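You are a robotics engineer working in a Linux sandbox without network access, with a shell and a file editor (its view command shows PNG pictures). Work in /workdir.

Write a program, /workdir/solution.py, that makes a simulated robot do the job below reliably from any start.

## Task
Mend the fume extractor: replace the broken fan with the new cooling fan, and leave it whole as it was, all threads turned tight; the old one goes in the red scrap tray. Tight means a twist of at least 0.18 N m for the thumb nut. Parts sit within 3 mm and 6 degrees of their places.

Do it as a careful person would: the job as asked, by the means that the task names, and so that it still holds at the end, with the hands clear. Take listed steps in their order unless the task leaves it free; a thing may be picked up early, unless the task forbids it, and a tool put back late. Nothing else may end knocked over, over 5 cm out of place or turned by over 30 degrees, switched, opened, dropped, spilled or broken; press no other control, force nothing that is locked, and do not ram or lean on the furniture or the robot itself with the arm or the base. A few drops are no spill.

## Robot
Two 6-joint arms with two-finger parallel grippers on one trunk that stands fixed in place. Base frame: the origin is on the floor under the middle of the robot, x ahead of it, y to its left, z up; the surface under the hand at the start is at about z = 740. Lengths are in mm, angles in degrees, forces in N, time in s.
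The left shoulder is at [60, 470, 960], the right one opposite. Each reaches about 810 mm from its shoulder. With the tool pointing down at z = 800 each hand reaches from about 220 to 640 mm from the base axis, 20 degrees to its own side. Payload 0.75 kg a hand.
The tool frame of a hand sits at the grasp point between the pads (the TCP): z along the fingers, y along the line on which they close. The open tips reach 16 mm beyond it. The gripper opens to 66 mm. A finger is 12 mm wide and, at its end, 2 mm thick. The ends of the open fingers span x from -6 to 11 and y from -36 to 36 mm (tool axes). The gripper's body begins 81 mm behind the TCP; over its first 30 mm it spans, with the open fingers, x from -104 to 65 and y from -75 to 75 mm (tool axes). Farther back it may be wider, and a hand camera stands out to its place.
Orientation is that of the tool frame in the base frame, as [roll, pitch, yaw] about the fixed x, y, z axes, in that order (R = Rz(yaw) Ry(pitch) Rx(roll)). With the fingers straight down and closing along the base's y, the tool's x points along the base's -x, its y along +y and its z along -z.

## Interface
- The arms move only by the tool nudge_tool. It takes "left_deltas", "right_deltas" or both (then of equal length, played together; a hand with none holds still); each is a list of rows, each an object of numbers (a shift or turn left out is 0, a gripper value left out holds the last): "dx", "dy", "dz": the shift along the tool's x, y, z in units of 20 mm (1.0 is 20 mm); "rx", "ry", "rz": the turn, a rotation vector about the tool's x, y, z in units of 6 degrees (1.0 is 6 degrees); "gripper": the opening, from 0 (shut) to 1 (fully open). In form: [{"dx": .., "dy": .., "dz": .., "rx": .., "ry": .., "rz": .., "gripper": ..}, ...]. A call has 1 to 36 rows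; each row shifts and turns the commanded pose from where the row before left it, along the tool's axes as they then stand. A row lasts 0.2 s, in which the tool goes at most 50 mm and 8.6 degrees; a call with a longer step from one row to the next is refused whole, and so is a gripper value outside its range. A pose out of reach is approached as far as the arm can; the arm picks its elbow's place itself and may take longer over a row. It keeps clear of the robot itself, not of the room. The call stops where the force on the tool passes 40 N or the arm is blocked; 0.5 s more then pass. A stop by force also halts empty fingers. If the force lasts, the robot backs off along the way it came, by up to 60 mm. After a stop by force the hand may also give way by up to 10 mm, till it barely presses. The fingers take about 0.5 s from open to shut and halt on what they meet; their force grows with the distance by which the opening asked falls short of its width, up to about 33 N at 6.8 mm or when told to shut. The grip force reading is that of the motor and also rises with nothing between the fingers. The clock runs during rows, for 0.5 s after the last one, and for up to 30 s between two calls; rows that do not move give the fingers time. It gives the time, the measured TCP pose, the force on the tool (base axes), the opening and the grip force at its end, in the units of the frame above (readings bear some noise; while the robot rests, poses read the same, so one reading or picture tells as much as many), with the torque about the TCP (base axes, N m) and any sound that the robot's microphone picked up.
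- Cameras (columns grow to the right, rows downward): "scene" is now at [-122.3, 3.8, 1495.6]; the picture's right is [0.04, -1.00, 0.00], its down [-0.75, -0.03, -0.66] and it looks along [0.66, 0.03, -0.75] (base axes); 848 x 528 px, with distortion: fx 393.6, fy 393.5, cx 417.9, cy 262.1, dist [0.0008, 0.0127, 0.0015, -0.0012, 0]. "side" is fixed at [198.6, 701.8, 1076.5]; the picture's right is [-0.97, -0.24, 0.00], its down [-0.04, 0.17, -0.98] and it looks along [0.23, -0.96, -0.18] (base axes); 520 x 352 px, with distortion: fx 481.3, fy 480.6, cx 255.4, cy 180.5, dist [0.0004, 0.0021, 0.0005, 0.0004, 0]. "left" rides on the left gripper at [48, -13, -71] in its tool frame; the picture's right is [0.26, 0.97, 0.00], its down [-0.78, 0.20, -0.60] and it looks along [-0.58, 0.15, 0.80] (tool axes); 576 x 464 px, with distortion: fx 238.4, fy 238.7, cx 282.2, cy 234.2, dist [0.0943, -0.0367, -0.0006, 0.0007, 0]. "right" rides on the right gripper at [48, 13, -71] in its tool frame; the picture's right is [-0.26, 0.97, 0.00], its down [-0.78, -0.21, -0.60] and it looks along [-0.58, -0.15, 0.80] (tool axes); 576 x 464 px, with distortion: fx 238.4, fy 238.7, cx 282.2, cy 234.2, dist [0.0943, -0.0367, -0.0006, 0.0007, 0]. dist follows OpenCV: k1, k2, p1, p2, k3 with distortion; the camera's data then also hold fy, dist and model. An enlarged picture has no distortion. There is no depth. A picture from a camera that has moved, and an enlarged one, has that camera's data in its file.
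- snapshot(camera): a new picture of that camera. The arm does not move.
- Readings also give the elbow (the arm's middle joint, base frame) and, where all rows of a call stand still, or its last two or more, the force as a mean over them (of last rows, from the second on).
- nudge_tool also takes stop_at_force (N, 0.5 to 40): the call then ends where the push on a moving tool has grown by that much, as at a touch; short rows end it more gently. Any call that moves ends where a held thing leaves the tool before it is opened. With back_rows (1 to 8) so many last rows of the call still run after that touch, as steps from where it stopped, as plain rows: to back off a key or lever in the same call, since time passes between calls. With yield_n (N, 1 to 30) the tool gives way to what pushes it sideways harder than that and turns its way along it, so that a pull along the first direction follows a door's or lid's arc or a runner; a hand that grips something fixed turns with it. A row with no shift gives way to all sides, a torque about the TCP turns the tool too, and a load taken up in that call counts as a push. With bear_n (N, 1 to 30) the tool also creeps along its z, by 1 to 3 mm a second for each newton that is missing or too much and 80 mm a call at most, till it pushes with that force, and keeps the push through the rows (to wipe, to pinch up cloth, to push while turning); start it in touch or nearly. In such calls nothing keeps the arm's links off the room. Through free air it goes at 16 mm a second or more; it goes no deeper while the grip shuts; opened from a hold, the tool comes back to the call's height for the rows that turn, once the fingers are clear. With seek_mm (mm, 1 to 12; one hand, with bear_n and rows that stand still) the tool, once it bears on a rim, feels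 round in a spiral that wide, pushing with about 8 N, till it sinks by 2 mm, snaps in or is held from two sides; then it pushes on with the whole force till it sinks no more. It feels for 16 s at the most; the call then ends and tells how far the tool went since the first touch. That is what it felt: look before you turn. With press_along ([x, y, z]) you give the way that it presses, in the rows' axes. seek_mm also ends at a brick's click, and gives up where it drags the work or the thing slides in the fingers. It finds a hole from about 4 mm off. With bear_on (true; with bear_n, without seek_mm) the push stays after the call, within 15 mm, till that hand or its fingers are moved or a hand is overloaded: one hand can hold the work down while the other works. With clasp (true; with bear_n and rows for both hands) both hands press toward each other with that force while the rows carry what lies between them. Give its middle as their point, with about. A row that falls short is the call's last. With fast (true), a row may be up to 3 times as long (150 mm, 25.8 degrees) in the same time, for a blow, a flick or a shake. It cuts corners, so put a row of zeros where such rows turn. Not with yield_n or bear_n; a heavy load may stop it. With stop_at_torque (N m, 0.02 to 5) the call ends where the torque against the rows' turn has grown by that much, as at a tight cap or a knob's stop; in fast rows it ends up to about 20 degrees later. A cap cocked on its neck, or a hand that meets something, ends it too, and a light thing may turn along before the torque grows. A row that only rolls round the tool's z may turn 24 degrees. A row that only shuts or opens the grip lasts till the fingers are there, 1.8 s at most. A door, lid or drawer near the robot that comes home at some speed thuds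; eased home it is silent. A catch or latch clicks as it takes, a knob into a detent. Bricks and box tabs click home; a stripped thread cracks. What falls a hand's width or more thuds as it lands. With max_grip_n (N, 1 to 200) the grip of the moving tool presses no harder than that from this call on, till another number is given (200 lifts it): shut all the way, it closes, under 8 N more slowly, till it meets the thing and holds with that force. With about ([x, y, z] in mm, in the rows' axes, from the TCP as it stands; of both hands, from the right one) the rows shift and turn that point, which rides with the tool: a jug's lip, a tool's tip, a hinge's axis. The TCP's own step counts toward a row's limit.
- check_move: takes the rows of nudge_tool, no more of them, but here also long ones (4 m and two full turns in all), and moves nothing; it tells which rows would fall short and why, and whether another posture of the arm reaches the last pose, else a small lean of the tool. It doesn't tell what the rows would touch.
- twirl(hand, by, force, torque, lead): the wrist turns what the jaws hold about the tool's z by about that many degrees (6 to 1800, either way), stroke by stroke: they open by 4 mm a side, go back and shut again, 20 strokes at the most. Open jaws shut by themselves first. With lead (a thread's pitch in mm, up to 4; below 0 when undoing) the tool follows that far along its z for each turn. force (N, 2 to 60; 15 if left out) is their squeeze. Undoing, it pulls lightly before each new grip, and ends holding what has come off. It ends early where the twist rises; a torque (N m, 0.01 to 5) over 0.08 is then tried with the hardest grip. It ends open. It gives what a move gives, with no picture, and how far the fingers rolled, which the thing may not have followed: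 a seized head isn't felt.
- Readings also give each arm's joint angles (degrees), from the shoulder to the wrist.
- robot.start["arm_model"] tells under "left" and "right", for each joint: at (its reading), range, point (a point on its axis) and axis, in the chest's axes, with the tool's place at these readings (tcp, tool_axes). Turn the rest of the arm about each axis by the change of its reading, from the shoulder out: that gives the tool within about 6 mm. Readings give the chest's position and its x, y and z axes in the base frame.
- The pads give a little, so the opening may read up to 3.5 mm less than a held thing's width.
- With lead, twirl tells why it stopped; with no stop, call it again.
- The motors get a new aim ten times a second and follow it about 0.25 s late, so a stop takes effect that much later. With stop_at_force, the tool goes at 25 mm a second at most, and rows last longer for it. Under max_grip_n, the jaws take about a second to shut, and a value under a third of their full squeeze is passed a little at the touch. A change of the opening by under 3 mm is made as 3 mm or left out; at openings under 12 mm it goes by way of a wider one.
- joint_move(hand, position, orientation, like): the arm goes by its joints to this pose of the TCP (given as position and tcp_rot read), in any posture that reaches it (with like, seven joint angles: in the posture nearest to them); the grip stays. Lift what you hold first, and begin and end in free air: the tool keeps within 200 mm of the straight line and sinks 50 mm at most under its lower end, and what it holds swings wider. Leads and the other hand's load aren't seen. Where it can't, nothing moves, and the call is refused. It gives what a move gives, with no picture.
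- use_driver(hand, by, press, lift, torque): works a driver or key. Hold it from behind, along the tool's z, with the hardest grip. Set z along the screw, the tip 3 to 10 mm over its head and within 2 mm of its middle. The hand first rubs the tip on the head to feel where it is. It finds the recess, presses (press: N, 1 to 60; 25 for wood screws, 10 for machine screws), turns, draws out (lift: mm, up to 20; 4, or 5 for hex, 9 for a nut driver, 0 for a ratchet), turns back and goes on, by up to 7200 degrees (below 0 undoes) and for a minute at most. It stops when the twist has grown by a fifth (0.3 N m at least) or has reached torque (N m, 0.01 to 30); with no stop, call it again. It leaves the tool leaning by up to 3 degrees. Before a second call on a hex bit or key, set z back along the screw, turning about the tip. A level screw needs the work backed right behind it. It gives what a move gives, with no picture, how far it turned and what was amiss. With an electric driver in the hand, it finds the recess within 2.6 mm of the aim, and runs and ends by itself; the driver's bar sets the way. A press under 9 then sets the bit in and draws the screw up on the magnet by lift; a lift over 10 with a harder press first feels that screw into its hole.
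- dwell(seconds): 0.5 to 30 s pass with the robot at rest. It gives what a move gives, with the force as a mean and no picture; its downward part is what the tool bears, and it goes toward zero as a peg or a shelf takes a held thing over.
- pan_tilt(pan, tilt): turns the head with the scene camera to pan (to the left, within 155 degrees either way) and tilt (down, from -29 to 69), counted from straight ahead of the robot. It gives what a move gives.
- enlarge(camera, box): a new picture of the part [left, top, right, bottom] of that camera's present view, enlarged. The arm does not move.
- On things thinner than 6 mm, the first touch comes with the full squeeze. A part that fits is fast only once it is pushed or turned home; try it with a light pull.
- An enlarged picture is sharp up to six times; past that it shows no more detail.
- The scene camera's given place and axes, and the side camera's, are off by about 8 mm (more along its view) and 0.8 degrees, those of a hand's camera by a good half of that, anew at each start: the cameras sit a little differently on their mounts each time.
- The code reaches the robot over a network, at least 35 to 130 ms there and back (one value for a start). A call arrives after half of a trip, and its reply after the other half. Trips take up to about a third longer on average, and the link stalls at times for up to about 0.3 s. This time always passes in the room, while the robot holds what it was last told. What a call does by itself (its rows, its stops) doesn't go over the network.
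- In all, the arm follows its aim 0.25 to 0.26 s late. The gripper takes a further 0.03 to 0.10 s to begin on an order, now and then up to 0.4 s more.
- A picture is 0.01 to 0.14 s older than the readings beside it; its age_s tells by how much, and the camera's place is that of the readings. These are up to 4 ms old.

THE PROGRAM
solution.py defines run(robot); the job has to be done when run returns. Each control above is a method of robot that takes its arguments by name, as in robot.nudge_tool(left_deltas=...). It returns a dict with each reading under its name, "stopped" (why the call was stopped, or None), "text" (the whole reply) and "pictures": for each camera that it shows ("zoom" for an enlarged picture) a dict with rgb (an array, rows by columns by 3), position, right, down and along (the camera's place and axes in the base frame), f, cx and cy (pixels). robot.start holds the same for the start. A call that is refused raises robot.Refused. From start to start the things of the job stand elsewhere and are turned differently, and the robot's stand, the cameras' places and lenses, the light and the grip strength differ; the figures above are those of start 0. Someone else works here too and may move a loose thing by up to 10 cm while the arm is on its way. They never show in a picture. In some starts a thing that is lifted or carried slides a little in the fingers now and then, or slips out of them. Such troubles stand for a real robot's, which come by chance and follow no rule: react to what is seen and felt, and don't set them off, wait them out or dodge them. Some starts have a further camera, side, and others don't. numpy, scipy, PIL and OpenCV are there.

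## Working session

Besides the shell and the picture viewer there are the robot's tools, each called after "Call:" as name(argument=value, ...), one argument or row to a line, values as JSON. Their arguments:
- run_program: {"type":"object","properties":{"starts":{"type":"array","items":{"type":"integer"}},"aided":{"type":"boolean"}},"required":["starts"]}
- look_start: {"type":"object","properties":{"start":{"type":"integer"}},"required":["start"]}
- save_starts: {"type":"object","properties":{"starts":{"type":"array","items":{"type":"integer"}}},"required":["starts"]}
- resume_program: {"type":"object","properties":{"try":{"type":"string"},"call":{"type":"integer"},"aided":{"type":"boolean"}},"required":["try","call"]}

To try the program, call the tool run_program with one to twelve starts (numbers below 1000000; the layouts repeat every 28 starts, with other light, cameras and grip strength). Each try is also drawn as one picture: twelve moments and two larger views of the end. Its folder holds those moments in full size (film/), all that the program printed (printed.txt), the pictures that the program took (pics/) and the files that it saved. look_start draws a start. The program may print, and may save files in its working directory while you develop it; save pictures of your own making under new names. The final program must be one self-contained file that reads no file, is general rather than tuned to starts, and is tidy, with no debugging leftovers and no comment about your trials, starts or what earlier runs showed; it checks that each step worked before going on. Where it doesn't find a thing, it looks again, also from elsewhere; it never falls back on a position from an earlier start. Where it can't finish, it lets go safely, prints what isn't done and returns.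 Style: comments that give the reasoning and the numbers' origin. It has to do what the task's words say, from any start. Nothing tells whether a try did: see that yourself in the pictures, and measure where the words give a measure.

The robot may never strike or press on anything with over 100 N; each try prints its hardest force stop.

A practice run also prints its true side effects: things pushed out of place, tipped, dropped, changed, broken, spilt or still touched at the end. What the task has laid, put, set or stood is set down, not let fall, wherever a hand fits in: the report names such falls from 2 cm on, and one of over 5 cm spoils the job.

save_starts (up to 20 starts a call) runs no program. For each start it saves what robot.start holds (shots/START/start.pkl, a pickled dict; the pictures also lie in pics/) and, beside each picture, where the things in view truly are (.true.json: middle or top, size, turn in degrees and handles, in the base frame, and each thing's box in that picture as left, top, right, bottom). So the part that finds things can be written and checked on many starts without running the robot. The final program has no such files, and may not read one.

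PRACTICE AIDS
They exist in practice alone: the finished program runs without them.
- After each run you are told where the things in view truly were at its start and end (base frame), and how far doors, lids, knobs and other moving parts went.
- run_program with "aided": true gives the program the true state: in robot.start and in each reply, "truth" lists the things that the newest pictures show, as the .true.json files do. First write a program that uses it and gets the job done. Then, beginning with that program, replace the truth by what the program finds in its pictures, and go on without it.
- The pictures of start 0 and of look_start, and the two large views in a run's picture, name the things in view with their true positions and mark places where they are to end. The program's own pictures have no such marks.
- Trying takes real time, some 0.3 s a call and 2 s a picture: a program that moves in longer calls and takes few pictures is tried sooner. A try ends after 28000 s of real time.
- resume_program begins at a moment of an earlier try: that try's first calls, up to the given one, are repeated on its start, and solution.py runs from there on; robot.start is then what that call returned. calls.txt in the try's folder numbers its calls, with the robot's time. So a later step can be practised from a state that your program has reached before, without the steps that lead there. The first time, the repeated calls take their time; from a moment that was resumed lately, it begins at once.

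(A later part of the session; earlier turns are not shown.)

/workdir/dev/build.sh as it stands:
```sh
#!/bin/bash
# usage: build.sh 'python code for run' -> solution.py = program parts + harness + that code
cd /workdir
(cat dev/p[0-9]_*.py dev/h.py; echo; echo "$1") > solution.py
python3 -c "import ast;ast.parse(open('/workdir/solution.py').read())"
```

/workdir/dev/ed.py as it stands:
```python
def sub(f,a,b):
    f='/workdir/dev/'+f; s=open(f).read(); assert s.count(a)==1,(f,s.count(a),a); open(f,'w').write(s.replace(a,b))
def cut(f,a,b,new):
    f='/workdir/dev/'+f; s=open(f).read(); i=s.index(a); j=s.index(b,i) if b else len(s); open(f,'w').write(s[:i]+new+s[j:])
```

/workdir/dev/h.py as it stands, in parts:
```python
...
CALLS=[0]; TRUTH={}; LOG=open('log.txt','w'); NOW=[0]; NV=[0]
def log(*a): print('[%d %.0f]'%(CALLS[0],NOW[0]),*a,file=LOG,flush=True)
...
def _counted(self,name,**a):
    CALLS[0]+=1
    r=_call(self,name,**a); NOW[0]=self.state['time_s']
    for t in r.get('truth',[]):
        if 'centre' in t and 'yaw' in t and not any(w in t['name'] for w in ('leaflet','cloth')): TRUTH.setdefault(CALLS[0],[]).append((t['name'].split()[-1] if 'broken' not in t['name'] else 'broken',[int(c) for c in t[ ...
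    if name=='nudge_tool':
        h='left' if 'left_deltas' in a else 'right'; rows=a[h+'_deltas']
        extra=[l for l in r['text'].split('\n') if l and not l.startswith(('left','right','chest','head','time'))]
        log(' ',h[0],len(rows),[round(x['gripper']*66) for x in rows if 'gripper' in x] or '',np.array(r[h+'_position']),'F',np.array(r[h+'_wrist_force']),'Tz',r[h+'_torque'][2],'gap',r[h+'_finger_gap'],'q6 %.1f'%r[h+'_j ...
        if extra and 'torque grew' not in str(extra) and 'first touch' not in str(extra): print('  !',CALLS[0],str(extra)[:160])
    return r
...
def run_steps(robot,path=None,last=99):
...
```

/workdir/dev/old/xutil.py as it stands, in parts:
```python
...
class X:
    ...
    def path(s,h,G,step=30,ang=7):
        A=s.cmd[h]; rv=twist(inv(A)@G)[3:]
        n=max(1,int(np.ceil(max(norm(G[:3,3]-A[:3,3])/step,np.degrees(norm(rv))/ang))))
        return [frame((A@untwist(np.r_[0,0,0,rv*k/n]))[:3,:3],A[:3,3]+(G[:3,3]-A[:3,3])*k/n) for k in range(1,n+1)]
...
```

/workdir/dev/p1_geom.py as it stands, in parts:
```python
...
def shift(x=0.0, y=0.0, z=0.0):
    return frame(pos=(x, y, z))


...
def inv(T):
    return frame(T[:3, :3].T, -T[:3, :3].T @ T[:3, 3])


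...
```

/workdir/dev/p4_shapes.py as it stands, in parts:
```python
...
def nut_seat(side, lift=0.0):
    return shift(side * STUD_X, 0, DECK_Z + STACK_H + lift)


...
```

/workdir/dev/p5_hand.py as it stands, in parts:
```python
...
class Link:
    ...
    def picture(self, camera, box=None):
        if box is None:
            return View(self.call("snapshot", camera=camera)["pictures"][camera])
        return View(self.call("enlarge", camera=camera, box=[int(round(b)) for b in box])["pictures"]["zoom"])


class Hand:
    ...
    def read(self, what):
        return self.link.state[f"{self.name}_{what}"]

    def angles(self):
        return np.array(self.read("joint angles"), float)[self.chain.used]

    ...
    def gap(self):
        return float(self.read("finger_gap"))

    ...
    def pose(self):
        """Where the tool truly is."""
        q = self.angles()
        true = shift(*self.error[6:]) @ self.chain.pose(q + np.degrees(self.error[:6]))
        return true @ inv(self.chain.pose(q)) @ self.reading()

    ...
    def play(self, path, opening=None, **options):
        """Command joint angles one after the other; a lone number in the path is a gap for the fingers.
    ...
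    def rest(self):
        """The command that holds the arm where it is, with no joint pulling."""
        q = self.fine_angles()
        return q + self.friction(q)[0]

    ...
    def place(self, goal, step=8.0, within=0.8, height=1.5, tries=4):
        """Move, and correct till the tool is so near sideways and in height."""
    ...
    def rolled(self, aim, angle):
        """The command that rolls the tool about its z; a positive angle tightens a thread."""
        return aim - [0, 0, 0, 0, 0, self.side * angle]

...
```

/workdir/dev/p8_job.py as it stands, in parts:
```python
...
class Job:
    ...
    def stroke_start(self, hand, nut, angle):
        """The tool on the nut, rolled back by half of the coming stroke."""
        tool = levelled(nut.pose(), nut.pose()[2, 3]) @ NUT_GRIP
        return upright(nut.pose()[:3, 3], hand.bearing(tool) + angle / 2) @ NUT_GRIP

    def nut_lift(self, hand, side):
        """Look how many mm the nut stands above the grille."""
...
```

Call:
run_program(
  starts=[20,7,12,0,1,2],
  aided=true,
)

```text
start 20: the program ran to its end; ended at 505 s after 269 calls; force stops 0; side effects: fx nut is still touched; fx nut does not stay where it was left; picture: runs/031_start20/film.png
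truly, at the start (base frame, mm): fume extractor base middle [405.0, 4.0, 797.0], turned -105.0 degrees; cooling fan middle [332.0, -156.0, 758.0], turned 112.0 degrees; fan shroud middle [405.0, 4.0, 800.0], turned -105.0 degrees; carbon filter middle [405.0, 4.0, 818.0], turned -105.0 degrees; intake grille middle [405.0, 4.0, 830.0], turned -105.0 degrees; thumb nut middle [421.0, 67.0, 842.0], turned -105.0 degrees; thumb nut middle [389.0, -59.0, 842.0], turned -105.0 degrees; red scrap tray top [393.0, -320.0, 752.0], turned 175.0 degrees; grey parts board middle [439.0, -53.0, 744.0], turned -88.0 degrees; red scrap tray middle [393.0, -320.0, 763.0], turned 175.0 degrees; fume extractor leaflet middle [715.0, -40.0, 873.0], turned -90.0 degrees
truly, at the end (base frame, mm): fume extractor base middle [405.0, 3.0, 797.0], turned -105.0 degrees; cooling fan middle [412.0, 28.0, 798.0], turned -105.0 degrees; cooling fan middle [399.0, -21.0, 798.0], turned 165.0 degrees; fan shroud middle [405.0, 4.0, 800.0], turned -104.0 degrees; carbon filter middle [405.0, 4.0, 818.0], turned -104.0 degrees; intake grille middle [405.0, 4.0, 830.0], turned -104.0 degrees; thumb nut middle [463.0, 168.0, 768.0], turned 135.0 degrees; thumb nut middle [478.0, -142.0, 755.0], turned -4.0 degrees; broken fan middle [384.0, -320.0, 762.0], turned -156.0 degrees; red scrap tray top [393.0, -320.0, 752.0], turned 175.0 degrees; grey parts board middle [439.0, -53.0, 744.0], turned -88.0 degrees; red scrap tray middle [393.0, -320.0, 763.0], turned 175.0 degrees; orange cloth middle [654.0, 427.0, 766.0], its own corners [[540.0, 469.0, 741.0], [680.0, 443.0, 741.0], [796.0, 349.0, 741.0], [598.0, 468.0, 800.0]], 19% lying open; fume extractor leaflet middle [715.0, -40.0, 873.0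], turned -90.0 degrees
1@18 2@19 3@61 4@107 5@125 6@128 7@146 8@173 Trying again, since the extractor is not where it was.
9@239 Trying again, since the thumb nut doesn't sit in the hand as it did.
FAILED 9 screw on the first nut 269 Trouble("the thumb nut doesn't sit in the hand as it did")
extractor[406   9 748  74] scrap[ 378 -314  748   -5] cover[404   8 793  74] new[399 -16 788  74] broken[ 381 -314  755   24] sound[414  33 788  74] thumb[ 472 -133  748  -28] thumb[462 168 767   2]

start 7: the program ran to its end; ended at 449 s after 240 calls; force stops 0; side effects: fx shroud is still touched; picture: runs/031_start7/film.png
truly, at the start (base frame, mm): fume extractor base middle [460.0, 27.0, 797.0], turned -72.0 degrees; cooling fan middle [352.0, -190.0, 758.0], turned 49.0 degrees; fan shroud middle [460.0, 27.0, 800.0], turned -72.0 degrees; carbon filter middle [460.0, 27.0, 818.0], turned -72.0 degrees; intake grille middle [460.0, 27.0, 830.0], turned -72.0 degrees; thumb nut middle [440.0, 89.0, 842.0], turned -72.0 degrees; thumb nut middle [480.0, -35.0, 842.0], turned -72.0 degrees; red scrap tray top [506.0, -279.0, 752.0], turned -87.0 degrees; grey parts board middle [433.0, -37.0, 744.0], turned -87.0 degrees; red scrap tray middle [506.0, -279.0, 763.0], turned -87.0 degrees; fume extractor leaflet middle [715.0, -40.0, 873.0], turned -90.0 degrees
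truly, at the end (base frame, mm): fume extractor base middle [343.0, -24.0, 797.0], turned -73.0 degrees; cooling fan middle [336.0, 0.0, 798.0], turned -73.0 degrees; cooling fan middle [351.0, -48.0, 798.0], turned 107.0 degrees; fan shroud middle [344.0, -23.0, 852.0], turned -72.0 degrees; carbon filter middle [344.0, -20.0, 870.0], turned -72.0 degrees; intake grille middle [344.0, -19.0, 881.0], turned -72.0 degrees; thumb nut middle [318.0, 170.0, 755.0], turned 24.0 degrees; thumb nut middle [494.0, -125.0, 755.0], turned 162.0 degrees; broken fan middle [498.0, -279.0, 762.0], turned -163.0 degrees; red scrap tray top [506.0, -279.0, 752.0], turned -87.0 degrees; grey parts board middle [434.0, -37.0, 744.0], turned -87.0 degrees; red scrap tray middle [506.0, -279.0, 763.0], turned -87.0 degrees; fume extractor leaflet middle [715.0, -40.0, 873.0], turned -90.0 degrees
1@18 2@31 3@75 4@120 5@141 6@144 7@163 Trying again, since the new fan is not where it was.
8@198 Trying again, since the left hand can't reach [350. -37. 800.].
FAILED 8 put the cover back 240 Trouble("the left hand can't reach [347. -35. 900.]")
extractor[342 -34 748 109] scrap[ 502 -289  748   93] cover[340 -34 845 110] new[351 -58 788 109] broken[ 504 -288  753   18] sound[334 -10 788 109] thumb[ 496 -133  748    3] thumb[320 161 748 -87]

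start 12: the program ran to its end; ended at 772 s after 398 calls; force stops 0; side effects: none; picture: runs/031_start12/film.png
truly, at the start (base frame, mm): fume extractor base middle [451.0, 63.0, 797.0], turned -97.0 degrees; cooling fan middle [489.0, -198.0, 758.0], turned 47.0 degrees; fan shroud middle [451.0, 63.0, 800.0], turned -97.0 degrees; carbon filter middle [451.0, 63.0, 818.0], turned -97.0 degrees; intake grille middle [451.0, 63.0, 830.0], turned -97.0 degrees; thumb nut middle [459.0, 127.0, 842.0], turned -97.0 degrees; thumb nut middle [443.0, -2.0, 842.0], turned -97.0 degrees; red scrap tray top [505.0, -300.0, 752.0], turned -89.0 degrees; red scrap tray middle [505.0, -300.0, 763.0], turned -89.0 degrees; grey parts board middle [440.0, -56.0, 744.0], turned -89.0 degrees; fume extractor leaflet middle [715.0, -40.0, 873.0], turned -90.0 degrees; orange cloth middle [654.0, 427.0, 766.0], its own corners [[540.0, 469.0, 741.0], [680.0, 443.0, 741.0], [796.0, 349.0, 741.0], [598.0, 468.0, 800.0]], 19% lying open
truly, at the end (base frame, mm): fume extractor base middle [453.0, 65.0, 797.0], turned -96.0 degrees; cooling fan middle [450.0, 39.0, 798.0], turned 83.0 degrees; fan shroud middle [454.0, 64.0, 800.0], turned -97.0 degrees; carbon filter middle [453.0, 64.0, 818.0], turned -97.0 degrees; intake grille middle [453.0, 64.0, 830.0], turned -97.0 degrees; thumb nut middle [460.0, 129.0, 842.0], turned -3.0 degrees; thumb nut middle [446.0, 0.0, 842.0], turned 120.0 degrees; broken fan middle [508.0, -299.0, 762.0], turned -164.0 degrees; red scrap tray top [505.0, -300.0, 752.0], turned -89.0 degrees; red scrap tray middle [505.0, -300.0, 763.0], turned -89.0 degrees; orange cloth middle [654.0, 427.0, 766.0], its own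 corners [[540.0, 469.0, 741.0], [680.0, 443.0, 741.0], [796.0, 349.0, 741.0], [598.0, 468.0, 800.0]], 19% lying open
1@18 2@30 3@75 4@130 5@148 6@151 7@169 8@199 9@221   ! 283 ['stopped in row 31 (left hand): the held thing left the tool; the commanded pose is now the measured one']
Trying again, since the left hand was stopped: stopped in row 31 (left hand): the held thing left the tool; the commanded pose is now the measured one.
10@311 11@381 12@395 13@398

start 0: the program ran to its end; ended at 653 s after 320 calls; force stops 0; side effects: fx nut is still touched; picture: runs/031_start0/film.png
truly, at the start (base frame, mm): fume extractor base middle [479.0, 77.0, 797.0], turned -127.0 degrees; cooling fan middle [346.0, -87.0, 758.0], turned 75.0 degrees; fan shroud middle [479.0, 77.0, 800.0], turned -127.0 degrees; carbon filter middle [479.0, 77.0, 818.0], turned -127.0 degrees; intake grille middle [479.0, 77.0, 830.0], turned -127.0 degrees; thumb nut middle [519.0, 129.0, 842.0], turned -127.0 degrees; thumb nut middle [440.0, 26.0, 842.0], turned -127.0 degrees; red scrap tray top [501.0, -282.0, 752.0], turned -91.0 degrees; red scrap tray middle [501.0, -282.0, 763.0], turned -91.0 degrees; grey parts board middle [445.0, -37.0, 744.0], turned -91.0 degrees; fume extractor leaflet middle [715.0, -40.0, 873.0], turned -90.0 degrees
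truly, at the end (base frame, mm): fume extractor base middle [347.0, 71.0, 803.0], turned -101.0 degrees; cooling fan middle [342.0, 46.0, 803.0], turned 79.0 degrees; fan shroud middle [348.0, 71.0, 805.0], turned -101.0 degrees; carbon filter middle [351.0, 71.0, 823.0], turned -101.0 degrees; intake grille middle [353.0, 70.0, 834.0], turned -101.0 degrees; thumb nut middle [366.0, 133.0, 846.0], turned -62.0 degrees; thumb nut middle [485.0, 113.0, 755.0], turned 51.0 degrees; broken fan middle [495.0, -283.0, 762.0], turned 28.0 degrees; red scrap tray top [501.0, -282.0, 752.0], turned -91.0 degrees; grey parts board middle [444.0, -37.0, 744.0], turned -91.0 degrees; red scrap tray middle [501.0, -282.0, 763.0], turned -91.0 degrees; fume extractor leaflet middle [715.0, -40.0, 873.0], turned -90.0 degrees; orange cloth middle [654.0, 427.0, 766.0], its own corners [[540.0, 469.0, 741.0], [680.0, 443.0, 741.0], [796.0, 349.0, 741.0], [598.0, 468.0, 800.0]], 19% lying open
1@18 2@30 3@75 4@121 5@139 6@142 7@162 8@191 9@215   ! 273 ['stopped in row 28 (left hand): the held thing left the tool; the commanded pose is now the measured one']
Trying again, since the left hand was stopped: stopped in row 28 (left hand): the held thing left the tool; the commanded pose is now the measured one.
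  ! 285 ['stopped in row 16 (left hand): the held thing left the tool; the commanded pose is now the measured one']
Trying again, since the left hand was stopped: stopped in row 16 (left hand): the held thing left the tool; the commanded pose is now the measured one.
  ! 296 ['stopped in row 29 (left hand): the held thing left the tool; the commanded pose is now the measured one']
Trying again, since the left hand was stopped: stopped in row 29 (left hand): the held thing left the tool; the commanded pose is now the measured one.
  ! 307 ['stopped in row 14 (left hand): the held thing left the tool; the commanded pose is now the measured one']
Trying again, since the left hand was stopped: stopped in row 14 (left hand): the held thing left the tool; the commanded pose is now the measured one.
  ! 319 ['stopped in row 19 (left hand): the held thing left the tool; the commanded pose is now the measured one']
FAILED 9 screw on the first nut 320 Trouble('the left hand was stopped: stopped in row 19 (left hand): the held thing left the tool; the commanded pose is now the measured one')
extractor[335  68 748  79] scrap[ 481 -288  748   88] cover[335  68 788  78] new[330  43 788  79] broken[ 485 -287  756 -152] sound[340  93 788  79] thumb[480 109 748 -91] thumb[348 131 835  79]

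start 1: the program ran to its end; ended at 826 s after 436 calls; force stops 2, the hardest at 40 N; side effects: none; picture: runs/031_start1/film.png
truly, at the start (base frame, mm): fume extractor base middle [461.0, -62.0, 797.0], turned -101.0 degrees; cooling fan middle [300.0, -72.0, 758.0], turned 40.0 degrees; fan shroud middle [461.0, -62.0, 800.0], turned -101.0 degrees; carbon filter middle [461.0, -62.0, 818.0], turned -101.0 degrees; intake grille middle [461.0, -62.0, 830.0], turned -101.0 degrees; thumb nut middle [473.0, 1.0, 842.0], turned -101.0 degrees; thumb nut middle [449.0, -126.0, 842.0], turned -101.0 degrees; red scrap tray top [503.0, -264.0, 752.0], turned -89.0 degrees; grey parts board middle [437.0, -21.0, 744.0], turned -89.0 degrees; red scrap tray middle [503.0, -264.0, 763.0], turned -89.0 degrees; fume extractor leaflet middle [713.0, -31.0, 873.0], turned -89.0 degrees
truly, at the end (base frame, mm): fume extractor base middle [421.0, -42.0, 797.0], turned -82.0 degrees; cooling fan middle [425.0, -67.0, 798.0], turned 98.0 degrees; fan shroud middle [421.0, -43.0, 800.0], turned -82.0 degrees; carbon filter middle [421.0, -43.0, 818.0], turned -82.0 degrees; intake grille middle [421.0, -43.0, 830.0], turned -82.0 degrees; thumb nut middle [412.0, 22.0, 842.0], turned -101.0 degrees; thumb nut middle [339.0, -193.0, 755.0], turned 96.0 degrees; broken fan middle [504.0, -263.0, 762.0], turned -148.0 degrees; red scrap tray top [504.0, -265.0, 752.0], turned -89.0 degrees; grey parts board middle [438.0, -21.0, 744.0], turned -89.0 degrees; fume extractor leaflet middle [713.0, -31.0, 873.0], turned -89.0 degrees; red scrap tray middle [504.0, -265.0, 763.0], turned -89.0 degrees
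 the held thing left the tool; the commanded pose is now the measured one']
Trying again, since the left hand was stopped: stopped in row 15 (left hand): the held thing left the tool; the commanded pose is now the measured one.
  ! 398 ['stops so far: 2, the hardest at 40 N']
  ! 399 ['stops so far: 2, the hardest at 40 N']
  ! 400 ['stops so far: 2, the hardest at 40 N']
  ! 402 ['stops so far: 2, the hardest at 40 N']
  ! 404 ['stops so far: 2, the hardest at 40 N']
  ! 406 ['stops so far: 2, the hardest at 40 N']
  ! 407 ['stops so far: 2, the hardest at 40 N']
  ! 408 ['stops so far: 2, the hardest at 40 N', 'stopped in row 15 (left hand): the held thing left the tool; the commanded pose is now the measured one']
Trying again, since the left hand was stopped: stopped in row 15 (left hand): the held thing left the tool; the commanded pose is now the measured one.
  ! 410 ['stops so far: 2, the hardest at 40 N']
  ! 411 ['stops so far: 2, the hardest at 40 N']
  ! 412 ['stops so far: 2, the hardest at 40 N']
  ! 414 ['stops so far: 2, the hardest at 40 N']
  ! 416 ['stops so far: 2, the hardest at 40 N']
  ! 418 ['stops so far: 2, the hardest at 40 N']
  ! 419 ['stops so far: 2, the hardest at 40 N', 'stopped in row 8 (left hand): the held thing left the tool; the commanded pose is now the measured one']
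Trying again, since the left hand was stopped: stopped in row 8 (left hand): the held thing left the tool; the commanded pose is now the measured one.
  ! 421 ['stops so far: 2, the hardest at 40 N']
  ! 422 ['stops so far: 2, the hardest at 40 N']
  ! 423 ['stops so far: 2, the hardest at 40 N']
  ! 425 ['stops so far: 2, the hardest at 40 N']
  ! 427 ['stops so far: 2, the hardest at 40 N']
  ! 429 ['stops so far: 2, the hardest at 40 N']
  ! 430 ['stops so far: 2, the hardest at 40 N']
  ! 431 ['stops so far: 2, the hardest at 40 N']
  ! 433 ['stops so far: 2, the hardest at 40 N']
  ! 434 ['stops so far: 2, the hardest at 40 N']
  ! 435 ['stops so far: 2, the hardest at 40 N', 'stopped in row 8 (left hand): the held thing left the tool; the commanded pose is now the measured one']
FAILED 9 screw on the first nut 436 Trouble('the left hand was stopped: stopped in row 8 (left hand): the held thing left the tool; the commanded pose is now the measured one')
extractor[434 -36 748  98] scrap[ 520 -256  748   92] cover[434 -36 791  98] new[438 -61 788  98] broken[ 521 -255  753   32] sound[431 -10 788  98] thumb[ 356 -187  748   32] thumb[425  29 837  98]

start 2: the program ran to its end; ended at 14 s after 12 calls; force stops 0; side effects: none; picture: runs/031_start2/film.png
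truly, at the start (base frame, mm): fume extractor base middle [468.0, 71.0, 797.0], turned -50.0 degrees; cooling fan middle [301.0, -93.0, 758.0], turned 117.0 degrees; fan shroud middle [468.0, 71.0, 800.0], turned -50.0 degrees; carbon filter middle [468.0, 71.0, 818.0], turned -50.0 degrees; intake grille middle [468.0, 71.0, 830.0], turned -50.0 degrees; thumb nut middle [427.0, 122.0, 842.0], turned -50.0 degrees; thumb nut middle [510.0, 21.0, 842.0], turned -50.0 degrees; red scrap tray top [414.0, -332.0, 752.0], turned 90.0 degrees; grey parts board middle [446.0, -57.0, 744.0], turned -90.0 degrees; red scrap tray middle [414.0, -332.0, 763.0], turned 90.0 degrees; fume extractor leaflet middle [715.0, -90.0, 873.0], turned -90.0 degrees
truly, at the end (base frame, mm): fume extractor base middle [468.0, 71.0, 797.0], turned -50.0 degrees; cooling fan middle [301.0, -93.0, 758.0], turned 117.0 degrees; fan shroud middle [468.0, 71.0, 800.0], turned -50.0 degrees; carbon filter middle [468.0, 71.0, 818.0], turned -50.0 degrees; intake grille middle [468.0, 71.0, 830.0], turned -50.0 degrees; thumb nut middle [427.0, 122.0, 842.0], turned -50.0 degrees; thumb nut middle [510.0, 21.0, 842.0], turned -50.0 degrees; red scrap tray top [414.0, -332.0, 752.0], turned 90.0 degrees; red scrap tray middle [414.0, -332.0, 763.0], turned 90.0 degrees; grey parts board middle [446.0, -57.0, 744.0], turned -90.0 degrees; orange cloth middle [654.0, 377.0, 766.0], its own corners [[540.0, 419.0, 741.0], [680.0, 393.0, 741.0], [796.0, 299.0, 741.0], [598.0, 418.0, 800.0]], 19% lying open; fume extractor leaflet middle [715.0, -90.0, 873.0], turned -90.0 degrees
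Trying again, since the extractor is not where it was.
FAILED 0 find the things 12 Trouble('nudge_tool was refused: 1.0015151515151515 is not a number from 0 to 1')
extractor[476  66 748 129] cover[476  66 788 129] thumb[517  15 835 129] thumb[435 116 835 129]
```

```bash
cd /workdir; python3 - <<'E'
import sys; sys.path.insert(0,'/workdir/dev')
from ed import *
sub('h.py',"('left','right','chest','head','time'))]","('left','right','chest','head','time','stops so far'))]; extra=[e.replace('; the commanded pose is now the measured one','') for e in extra]")
sub('h.py',"if extra and 'torque grew' not in str(extra) and 'first touch' not in str(extra): print('  !',CALLS[0],str(extra)[:160])","if extra and not any(w in str(extra) for w in ('torque grew','first touch','stopped in row')): print('!',CALLS[0],str(extra)[:80])")
E
cat > dev/lg.sh <<'E'
#!/bin/bash
# usage: lg.sh run from to [drop-regex] [width] -> compact log of these calls
awk -v a=$2 -v b=$3 '/^\[/{n=substr($1,2)+0} n>=a&&n<=b' /workdir/runs/$1/log.txt | grep -v "fit search\|^  File\|^    \|err left\|err right\|^$\|Traceback" | grep -Ev "${4:-xxxxx}" | sed -E "s/ +/ /g; s/\[ /[/g; s/ \]/]/g; s/^\[([0-9]+) [0-9]+\]/\1/; s/'stops so far[^']*'//; s/; the commanded.*//" | cut -c1-${5:-170}
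E
dev/lg.sh 031_start0 255 300 "fit look" 200| sed -E 's/ (fan|shroud|filter|tray)\[[^ ]*//g'
```

```text
255 l 2 [345.3 133. 860.7] F [-4.5 4.6 0.7] Tz -0.04 gap 38.2 
256 l 16 [0] [346.1 131.3 860.6] F [3.3 -3.1 -0.2] Tz 0.0 gap 23.4 
257 l 15 [38] [346.8 132.3 860.8] F [-0.5 0.1 -1.] Tz -0.02 gap 37.4 
258 T base[337,71,797]/-97/0 grille[337,71,830]/-97/0 nut[345,135,844]/-134/0
258 fit measure thumb nut 0.98 65 [-0. 0.2 -0.7 0.1 0.1 0.]
258 LIFT 2.6
259 l 2 [344. 133.7 857.7] F [4.2 -5.5 -1.6] Tz -0.01 gap 37.4 
260 l 2 [345.2 132.6 860.8] F [-0.3 -0.2 -3.7] Tz 0.04 gap 37.4 
261 l 16 [0] [344.7 132.8 860.2] F [0.6 -0.6 -0.2] Tz 0.02 gap 24.2 
262 l 15 [38] [345.5 132.6 860.2] F [0.3 -0.9 -0.5] Tz 0.02 gap 38.2 
263 T nut[345,135,844]/-76/0
263 fit measure thumb nut 0.91 60 [-0. -0.2 -0.8 0. 0.2 -0.]
263 LIFT 1.8
264 l 2 [345. 132.8 858.8] F [1.9 -2. 0.5] Tz -0.02 gap 38.2 
265 l 33 [0] [344.2 132.7 858.2] F [0.6 -1.3 2.3] Tz 0.03 gap 25.2 
266 l 15 [38] [344.8 132.8 858.3] F [0.6 0.1 -0.7] Tz -0.03 gap 38.2 
267 T grille[337,72,830]/-97/0 nut[345,135,843]/-16/0
267 fit measure thumb nut 0.91 60 [0.1 0.1 -0.9 -0.1 0.1 0.]
267 LIFT 0.8
268 l 33 [0] [344.4 132.7 857.7] F [2.1 -2.7 0.3] Tz 0.03 gap 23.4 
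269 l 15 [38] [345.3 132.5 857.9] F [-1.1 0.6 -0.7] Tz 0.01 gap 38.5 
270 T grille[338,72,830]/-97/0 nut[345,135,842]/46/0
270 fit measure thumb nut 0.91 60 [0.1 0.2 -0.9 -0. 0.1 0.]
270 LIFT -0.1
271 l 2 [344.6 134.7 856.3] F [-0.2 1.1 1.] Tz -0.02 gap 38.5 
272 l 2 [344.3 133.9 856.3] F [-0.4 -0.4 -0.7] Tz -0.01 gap 38.5 
273 l 33 [0] [361.2 144.6 858.5] F [0.7 0.1 0.6] Tz 0.02 gap 0.0 ['stopped in row 28 (left hand): the held thing left the tool
274 let_go
275 l 2 [38] [360.4 145. 858.3] F [4.5 -4.1 -1.6] Tz -0.01 gap 38.0 
276 l 22 [309.7 424.1 979.2] F [2.8 -1.6 -0.6] Tz -0.02 gap 38.0 
277 r 2 [62] [322.5 -408.2 979.3] F [-1.9 -1.3 0.] Tz 0.03 gap 61.9 
277 survey
278 fit survey extractor 0.92 604 [1.6 0.3 1.3 0.2 0.2 -1.1]
278 fit survey scrap tray 0.65 182 [-2.2 7.5 -5. 0.6 -0.8 0.]
278 fit survey thumb nut 0.91 60 [-1.5 -0.4 0.1 -0.5 -0.1 -0.]
279 l 33 [38] [342.4 134.6 904.2] F [-3.6 3.9 0.5] Tz 0.02 gap 38.0 
280 T base[339,71,797]/-99/0 grille[340,72,830]/-99/0 nut[349,135,842]/-65/0
281 l 5 [347.4 133.3 877.5] F [-0.3 -0.8 1.9] Tz -0.03 gap 38.0 
282 fit measure thumb nut 0.95 63 [0.1 0.1 -0.3 0.1 -0. -0.]
282 LIFT -0.4
283 l 4 [348.2 132.9 858.8] F [0.8 -0.3 1.9] Tz 0.06 gap 38.0 
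284 l 2 [347.8 133.4 857.2] F [-2. 4.1 1.4] Tz 0.04 gap 38.0 
285 l 33 [0] [353.2 130.8 861.7] F [5.1 -4.3 -0.9] Tz 0.05 gap 0.0 ['stopped in row 16 (left hand): the held thing left the tool
286 let_go
287 l 2 [38] [354. 131. 861.9] F [1. -1.2 -1.7] Tz -0.04 gap 38.0 
288 l 11 [311.9 426.1 981.6] F [4.4 -0.9 0.1] Tz 0.02 gap 38.0 
289 r 2 [62] [324.2 -405.8 980.2] F [-3.1 -1.1 -0.8] Tz -0.02 gap 61.9 
289 survey
290 fit survey extractor 0.91 599 [0.6 4.3 1.3 0.2 0.2 -0.3]
290 fit survey scrap tray 0.63 177 [1.2 2.9 -1.6 0.8 -0.7 0.1]
290 fit survey thumb nut 0.89 59 [-0.1 -0.1 0.1 -0.5 -0.1 -0.]
291 l 33 [38] [341.4 133.9 900.4] F [-3.8 3.9 -0.9] Tz -0.02 gap 38.0 
292 T base[337,71,797]/-99/0 grille[338,72,830]/-99/0 nut[347,135,842]/-45/0
293 l 5 [346.4 134.8 873.7] F [-0.5 1.6 0.4] Tz 0.0 gap 38.0 
294 fit measure thumb nut 0.95 63 [0. -0. 0. 0.1 -0. -0.]
294 LIFT -0.4
295 l 4 [347.1 133. 856.4] F [0.4 -0.2 2.] Tz 0.0 gap 38.0 
296 l 33 [0] [363.7 142.6 858.3] F [1.8 -0.6 0.1] Tz 0.02 gap 0.0 ['stopped in row 29 (left hand): the held thing left the tool
297 let_go
298 l 2 [38] [363.6 142.7 858.5] F [1.3 -0.5 -1.8] Tz 0.02 gap 38.0 
299 l 24 [312.6 424.8 981.5] F [3.6 -1. 0.3] Tz -0.05 gap 38.0 
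300 r 2 [62] [326. -404.2 981.6] F [-3.1 -1.7 -1.9] Tz 0.03 gap 61.9 
300 survey
```

```bash
cd /workdir; cat > dev/x.py <<'E'
def probe(job,hand,nut,grip,off,step,n,limit):
    hand.place(job.stroke_start(hand, nut, 60) @ shift(-off))
    hand.play([hand.rest(), 0], max_grip_n=grip); s=hand.pose(); out=[]
    for k in range(n):
        hand.play([hand.rolled(hand.aim, step)] * 2)
        job.bench.link.picture(hand.name)
        ny=[t[2] for t in TRUTH[CALLS[0]] if t[0]=='nut' and t[1][2]>830]; by=[t[2] for t in TRUTH[CALLS[0]] if t[0]=='grille']
        lag=(hand.angles()[5]-hand.aim[5])*hand.side
        log('P',k*step,'Tz %.2f lag %.1f gap %.1f'%(hand.read('torque')[2],lag,hand.gap()),(inv(s)@hand.pose())[:3,3],ny,by,hand.read('finger_force'))
        if hand.read('torque')[2]>limit or hand.gap()<20.5: break
    hand.play([hand.rest(), 38]); job.nut_lift(hand,1)
    log('P end',[t[2] for t in TRUTH[CALLS[0]] if t[0]=='nut' and t[1][2]>830])
    return k
_spin=Job.spin_on
def spin(self,hand,nut,slowly):
    if (inv(nut_seat(1))@nut.local)[2,3]>0.35: return _spin(self,hand,nut,False)
    for k in range(4):
        log('P gentle')
        if probe(self,hand,nut,15,0,10,14,0.16)<13: break
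    log('P firm'); probe(self,hand,nut,200,2.5,2,20,0.42)
    log('P firm'); probe(self,hand,nut,200,2.5,2,20,0.42)
    raise KeyError
Job.spin_on=spin
def run(robot): run_steps(robot,'031_start0/ck9.pk')
E
dev/build.sh "$(cat dev/x.py)"
```

```text
(no output)
```

Call:
resume_program(
  try="031_start0",
  call=215,
  aided=true,
)

```text
start 0: the program ran to its end; ended at 591 s after 136 calls; force stops 0; side effects: none; picture: runs/032_start0/film.png
truly, at the start (base frame, mm): fume extractor base middle [479.0, 77.0, 797.0], turned -127.0 degrees; cooling fan middle [346.0, -87.0, 758.0], turned 75.0 degrees; fan shroud middle [479.0, 77.0, 800.0], turned -127.0 degrees; carbon filter middle [479.0, 77.0, 818.0], turned -127.0 degrees; intake grille middle [479.0, 77.0, 830.0], turned -127.0 degrees; thumb nut middle [519.0, 129.0, 842.0], turned -127.0 degrees; thumb nut middle [440.0, 26.0, 842.0], turned -127.0 degrees; red scrap tray top [501.0, -282.0, 752.0], turned -91.0 degrees; red scrap tray middle [501.0, -282.0, 763.0], turned -91.0 degrees; grey parts board middle [445.0, -37.0, 744.0], turned -91.0 degrees; fume extractor leaflet middle [715.0, -40.0, 873.0], turned -90.0 degrees
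truly, at the end (base frame, mm): fume extractor base middle [337.0, 71.0, 797.0], turned -97.0 degrees; cooling fan middle [334.0, 46.0, 798.0], turned 83.0 degrees; fan shroud middle [337.0, 72.0, 800.0], turned -98.0 degrees; carbon filter middle [337.0, 72.0, 818.0], turned -98.0 degrees; intake grille middle [337.0, 72.0, 830.0], turned -98.0 degrees; thumb nut middle [345.0, 135.0, 842.0], turned -64.0 degrees; thumb nut middle [485.0, 113.0, 755.0], turned 51.0 degrees; broken fan middle [495.0, -283.0, 762.0], turned 28.0 degrees; red scrap tray top [501.0, -282.0, 752.0], turned -91.0 degrees; grey parts board middle [444.0, -36.0, 744.0], turned -91.0 degrees; red scrap tray middle [501.0, -282.0, 763.0], turned -91.0 degrees; fume extractor leaflet middle [715.0, -40.0, 873.0], turned -90.0 degrees; orange cloth middle [654.0, 427.0, 766.0], its own corners [[540.0, 469.0, 741.0], [680.0, 443.0, 741.0], [796.0, 349.0, 741.0], [598.0, 468.0, 800.0]], 19% lying open
FAILED 9 screw on the first nut 351 KeyError()
extractor[333  66 748  82] scrap[ 491 -288  748   88] cover[333  67 788  82] new[329  41 788  82] broken[ 496 -286  756 -152] sound[337  92 788  82] thumb[481 107 748 -91] thumb[343 130 835  82]
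```

```bash
cd /workdir; grep "\] P\|LIFT" $(ls -d runs/* | tail -1)/log.txt | cut -d']' -f2- | sed -E 's/ +/ /g'
```

```text
 LIFT 5.6
 LIFT 5.1
 LIFT 4.3
 LIFT 3.3
 LIFT 2.6
 LIFT 1.8
 LIFT 0.8
 LIFT -0.2
 P gentle
 P 0 Tz 0.00 lag 0.0 gap 23.4 [-0.1 0. 0. ] [35.0] [-97.0] 12.6
 P 10 Tz 0.09 lag 0.5 gap 23.4 [-0. 0.1 0. ] [26.0] [-97.0] 13.1
 P 20 Tz 0.01 lag 0.1 gap 23.4 [-0.1 0.2 0. ] [16.0] [-97.0] 12.1
 P 30 Tz 0.01 lag 0.2 gap 23.4 [-0.1 0.2 0. ] [6.0] [-97.0] 13.2
 P 40 Tz 0.02 lag 0.1 gap 23.4 [-0.2 0.2 0.1] [-4.0] [-97.0] 12.8
 P 50 Tz 0.09 lag 0.4 gap 23.4 [-0.2 0.2 0.1] [-14.0] [-97.0] 12.8
 P 60 Tz 0.09 lag 0.4 gap 23.4 [-0.2 0.2 0.1] [-23.0] [-97.0] 12.1
 P 70 Tz 0.12 lag 0.7 gap 23.4 [-0.2 0.2 0.1] [-33.0] [-97.0] 12.9
 P 80 Tz 0.18 lag 1.2 gap 23.4 [-0.3 0.1 0.1] [-41.0] [-97.0] 12.8
 LIFT 0.0
 P end [-41.0]
 P firm
 P 0 Tz 0.14 lag 1.3 gap 23.1 [-0. -0.1 -0. ] [-42.0] [-97.0] 32.9
 P 2 Tz 0.18 lag 1.1 gap 23.1 [ 0. -0.2 -0. ] [-44.0] [-97.0] 32.5
 P 4 Tz 0.19 lag 1.5 gap 23.1 [-0. -0.3 -0. ] [-46.0] [-97.0] 32.7
 P 6 Tz 0.21 lag 1.5 gap 23.1 [-0.1 -0.4 -0. ] [-48.0] [-97.0] 32.7
 P 8 Tz 0.22 lag 1.8 gap 23.1 [ 0.1 -0.5 -0. ] [-50.0] [-97.0] 33.1
 P 10 Tz 0.29 lag 1.6 gap 23.1 [ 0. -0.6 -0. ] [-52.0] [-97.0] 32.9
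 P 12 Tz 0.32 lag 2.2 gap 23.1 [-0.1 -0.9 0.3] [-53.0] [-97.0] 33.4
 P 14 Tz 0.33 lag 2.5 gap 23.1 [-0. -1. 0.3] [-55.0] [-97.0] 33.1
 P 16 Tz 0.41 lag 2.6 gap 23.1 [-0.1 -1.1 0.3] [-57.0] [-97.0] 33.6
 P 18 Tz 0.40 lag 2.8 gap 23.1 [ 0. -1.1 0.3] [-58.0] [-97.0] 33.1
 P 20 Tz 0.41 lag 2.6 gap 23.1 [-0. -1.2 0.3] [-61.0] [-97.0] 32.9
 P 22 Tz 0.49 lag 3.1 gap 23.1 [ 0.1 -1.3 0.3] [-62.0] [-97.0] 32.9
 LIFT 0.2
 P end [-62.0]
 P firm
 P 0 Tz 0.21 lag 1.5 gap 24.7 [ 0. -0. 0.] [-62.0] [-97.0] 33.5
 P 2 Tz 0.23 lag 1.5 gap 24.7 [-0. -0.1 0. ] [-62.0] [-97.0] 33.1
 P 4 Tz 0.15 lag 1.1 gap 24.7 [-0.1 -0.2 -0.1] [-63.0] [-97.0] 32.7
 P 6 Tz 0.19 lag 0.8 gap 24.7 [-0.2 -0.3 -0.1] [-63.0] [-97.0] 33.2
 P 8 Tz 0.11 lag 0.6 gap 24.4 [-0.4 -0.5 -0.1] [-63.0] [-97.0] 33.3
 P 10 Tz 0.13 lag 0.5 gap 24.2 [-0.4 -0.6 -0.1] [-63.0] [-97.0] 33.1
 P 12 Tz 0.10 lag 0.1 gap 23.9 [-0.4 -0.7 -0.1] [-63.0] [-97.0] 32.8
 P 14 Tz 0.03 lag 0.2 gap 23.7 [-0.5 -0.9 0. ] [-63.0] [-97.0] 32.9
 P 16 Tz 0.03 lag -0.1 gap 23.4 [-0.5 -1. 0. ] [-63.0] [-97.0] 33.3
 P 18 Tz 0.12 lag 0.7 gap 23.4 [-0.6 -1.2 0. ] [-63.0] [-97.0] 33.0
 P 20 Tz 0.20 lag 1.3 gap 23.1 [-0.8 -1.3 0. ] [-63.0] [-97.0] 33.3
 P 22 Tz 0.40 lag 2.2 gap 23.1 [-0.7 -1.3 0. ] [-63.0] [-98.0] 33.2
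 P 24 Tz 0.45 lag 3.0 gap 23.1 [-0.6 -1.4 0. ] [-64.0] [-98.0] 33.1
 LIFT 0.1
 P end [-64.0]
```

```bash
cd /workdir; grep -n "stopped in\|Trouble\|STEP\|let_go" runs/031_start1/log.txt | grep -v torque | sed -E 's/ +/ /g' | cut -c1-190 | head -24; dev/lg.sh 031_start7 206 240 "fit look|fit survey| r 2 " 150
```

```text
1:[0 0] STEP 0 find the things
31:[18 26] STEP 1 bring the extractor within reach
54:[31 50] STEP 2 take off the first nut
151:[77 159] STEP 3 take off the second nut
212:[108 235] l 29 [0, 38] [407.3 27.1 866.8] F [ 0.1 -0.2 0.1] Tz 0.01 gap 0.0 ['stopped in row 7 (left hand): the held thing left the tool; the commanded pose is now the measured one']
213:[109 235] let_go
292:[148 319] STEP 4 lift off the cover
323:[166 355] STEP 5 find the broken fan
326:[169 360] STEP 6 put the broken fan in the scrap tray
362:[188 387] STEP 7 fit the new fan
413:[215 422] r 4 [420.9 -66. 807.7] F [2.7 3. 2.1] Tz 0.01 gap 48.8 ['the right tool went since the first touch: [-1.4, -1.5, -6.0]', 'stopped in row 4 (right hand): it sank and bears again
427:[222 429] STEP 8 put the cover back
461:[240 469] l 4 [413.4 -34.1 864.7] F [0.5 1.6 4.3] Tz -0.01 gap 57.2 ['the left tool went since the first touch: [0.2, 1.4, -5.0]', 'stopped in row 4 (left hand): it sank and bears again,
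466:[243 473] l 21 [413.5 -34.9 864.4] F [ 3.3 -3.3 5.7] Tz -0.01 gap 57.0 ['stops so far: 1, the hardest at 40 N', 'stopped in row 12 (left hand): the force on the tool passed its limit at 
467:[244 474] let_go
531:[277 527] l 4 [414. -35.9 867.6] F [ 3.5 -4.1 5.1] Tz -0.1 gap 57.2 ['the left tool went since the first touch: [-0.1, 1.9, -5.5]', 'stops so far: 1, the hardest at 40 N', 'stopped in ro
536:[280 531] l 21 [414.9 -36.1 867. ] F [ 2.6 -2.5 4.7] Tz -0.05 gap 57.2 ['stops so far: 2, the hardest at 40 N', 'stopped in row 13 (left hand): the force on the tool passed its limit at 
537:[281 532] let_go
608:[317 589] STEP 9 screw on the first nut
720:[379 707] l 16 [0] [400.9 20.5 865.1] F [-1. 2.3 -0.6] Tz -0.04 gap 3.8 ['stops so far: 2, the hardest at 40 N', 'stopped in row 12 (left hand): the held thing left the tool; the command
721:[380 708] let_go
749:[396 742] l 16 [0] [415.3 30.1 863. ] F [ 0.9 -0.1 0.3] Tz 0.02 gap 0.2 ['stops so far: 2, the hardest at 40 N', 'stopped in row 15 (left hand): the held thing left the tool; the command
750:[397 743] let_go
769:[408 769] l 16 [0] [415.7 33.4 860.1] F [ 3.8 -1.6 1.5] Tz 0.01 gap 0.0 ['stops so far: 2, the hardest at 40 N', 'stopped in row 15 (left hand): the held thing left the tool; the command
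206 l 10 [462.6 94.4 767.8] F [-4. 3.7 2.8] Tz -0.02 gap 66.0 
207 l 2 [465. 92.7 770.8] F [-5.7 5. 2.] Tz 0.07 gap 66.0 
208 l 2 [0] [464.3 93.4 771.8] F [-3.8 4.2 1.] Tz 0.0 gap 57.0 
208 lift left
209 l 5 [464.2 93.9 786.3] F [1.2 -1.3 -5.2] Tz -0.03 gap 57.0 
210 T shroud[463,96,775]/-56/1 filter[464,96,794]/-56/1 grille[464,96,805]/-56/1
211 l 16 [334.8 -29. 898.7] F [-5.8 9.9 -2.7] Tz 0.0 gap 57.0 
212 l 3 [339. -26.1 880.5] F [-0.4 -0.7 0.8] Tz 0.01 gap 57.0 
213 fit watch_cover cover 0.94 117 [0.8 2.2 3. 1.7 -0. 0.5]
213 fit watch_cover extractor 0.85 302 [-0.4 -1. -1.1 0.6 0.1 0.1]
213 rel [2.2 4.4 73.9 1.3 -0.4 0.2]
213 T shroud[339,-24,869]/-71/0 filter[339,-23,888]/-70/0 grille[340,-23,899]/-70/0
213 land left
214 l 5 [340.1 -26.6 862.5] F [0.1 -2.1 0.2] Tz 0.02 gap 57.0 
215 l 3 [340.9 -26.8 865.5] F [-1.6 0.8 -1.4] Tz 0.03 gap 57.0 
216 l 3 [344.1 -27.7 872.7] F [-0.7 2.3 -3.] Tz 0.02 gap 57.0 
217 fit watch_cover cover 0.93 97 [0.4 -0.7 1.3 0.4 0.1 0.1]
217 fit watch_cover extractor 0.84 291 [-0.4 -0.9 -1. 0.6 0.1 0.1]
217 rel [-0.6 0.9 68.3 -0.4 0.2 0.]
217 T shroud[344,-25,862]/-71/1 filter[344,-25,880]/-71/1 grille[344,-25,891]/-71/1
218 l 3 [344.5 -27.6 870.] F [-0.6 0.6 9.2] Tz 0.01 gap 57.0 
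219 l 2 [345.3 -28.9 869.9] F [2.7 -5.5 11.4] Tz -0.03 gap 57.0 
220 l 3 [345.2 -28.9 869.9] F [-2.8 5.2 6.5] Tz 0.02 gap 57.0 
221 fit watch_cover cover 0.93 100 [-0.1 -1.3 0.5 0.7 -0.6 0.]
221 fit watch_cover extractor 0.83 284 [-0.4 -0.9 -0.9 0.6 0.1 0.1]
221 rel [-2. 1.2 66.9 -0. 0. -0.1]
221 T shroud[345,-26,859]/-71/1 filter[345,-26,877]/-71/1 grille[345,-26,889]/-71/1
222 l 6 [345.4 -29.1 870.] F [3.7 -8.6 6.8] Tz -0.01 gap 57.0 
223 fit watch_cover cover 0.91 92 [-0. -1.5 -0. 0.6 -0.8 0.1]
223 fit watch_cover extractor 0.84 287 [-0.5 -1. -1. 0.6 0.1 0.1]
223 rel [-2.3 1.6 67.9 -0.1 0. -0.1]
223 T shroud[345,-27,859]/-71/1 filter[346,-27,877]/-71/1 grille[346,-27,889]/-71/1
224 l 4 [340.2 -25.1 861.3] F [-3.8 6.7 -3.9] Tz -0.03 gap 57.0 ['the left tool went since the first touch: [-5.2, 4.0, -8.7]', 'stopped in row 4 (lef
226 fit watch_cover cover 0.93 51 [-1.2 -2.9 -2.2 0.9 3.4 0.4]
226 fit watch_cover extractor 0.87 260 [-0.5 -0.9 -0.8 0.5 0.1 0.1]
226 rel [1. 4. 59. -0.3 7.2 0.9]
226 T shroud[340,-23,852]/-70/8 filter[340,-21,870]/-70/8 grille[339,-20,881]/-70/8
227 l 3 [341. -24.9 867.5] F [-2.1 3.7 -4.3] Tz 0.07 gap 57.0 
228 l 4 [341.7 -27.6 866.] F [-8.9 12.5 0.8] Tz 0.22 gap 57.0 q6 -10.1 
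229 l 2 [341.6 -27.7 866.2] F [-2.5 1.1 -2.6] Tz 0.18 gap 57.0 q6 -10.2 
230 l 2 [341.6 -27.6 865.9] F [3.6 -10.6 0.5] Tz 0.18 gap 57.0 q6 -10.2 
231 fit watch_cover cover 0.91 69 [-0.4 -2.5 -1.6 0.4 3. 0.1]
231 fit watch_cover extractor 0.86 267 [-0.5 -1. -0.8 0.6 0.1 0.]
231 rel [0.4 3.1 61.7 -0. 2.7 0.5]
231 T shroud[341,-25,855]/-70/3 filter[341,-24,874]/-70/3 grille[341,-23,885]/-70/3
232 l 3 [343.6 -28.3 868.] F [-9. 12.2 1.9] Tz 0.17 gap 57.0 q6 -10.5 
233 l 2 [343.7 -28.2 868.2] F [2.5 -6.5 2.1] Tz 0.16 gap 57.0 q6 -10.6 
234 l 2 [343.7 -28.2 868.1] F [4. -8.5 0.5] Tz 0.16 gap 57.0 q6 -10.6 
235 fit watch_cover cover 0.92 103 [-0.8 -2.1 -0.9 0.6 1.2 -0.2]
235 fit watch_cover extractor 0.84 277 [-0.7 -2. -0.8 0.5 0.1 -0.8]
235 rel [-0.1 2.2 64. -0. 1. 0.9]
235 T base[341,-25,797]/-72/0 fan[333,0,798]/-72/0 shroud[343,-25,858]/-71/1 filter[343,-24,876]/-71/1 grille[343,-24,888]/-71/1
236 l 5 [344. -28.5 866.3] F [-1.4 0.3 13.1] Tz 0.27 gap 57.0 q6 -10.8 
237 fit watch_cover cover 0.90 77 [-0.5 -3.3 -0.8 0.6 1.9 -0.6]
237 fit watch_cover extractor 0.85 268 [-0.8 -2.3 -0.9 0.6 0.1 -0.8]
237 rel [0. 2.1 62.3 0.1 2. 1.1]
237 T fan[334,0,798]/-72/0 fan[349,-48,798]/108/0 shroud[343,-24,856]/-71/2 filter[343,-24,875]/-71/2 grille[343,-23,886]/-71/2
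238 l 4 [344.9 -27. 859.8] F [5.2 -8.6 6.4] Tz -0.03 gap 57.0 ['the left tool went since the first touch: [1.0, 1.4, -6.4]', 'stopped in row 4 (left h
240 fit watch_cover cover 0.89 81 [-1.7 -2.9 -0.7 1. 5.7 -0.8]
240 fit watch_cover extractor 0.87 258 [-1. -4.1 -0.7 0.4 0.1 -2.2]
240 rel [0.6 2.4 57.1 0.5 7.5 0.8]
240 T base[343,-24,797]/-73/0 fan[336,0,798]/-73/0 fan[351,-48,798]/107/0 shroud[344,-23,852]/-72/8 filter[344,-20,870]/-72/8 grille[344,-19,881]/-72/
240 let_go
240 choose cover ('left', 'lean -13', [array([467. , 86.5, 748. , -116.9])])
240 set_down left
<run_path>.Trouble: the left hand can't reach [347. -35. 900.]
```

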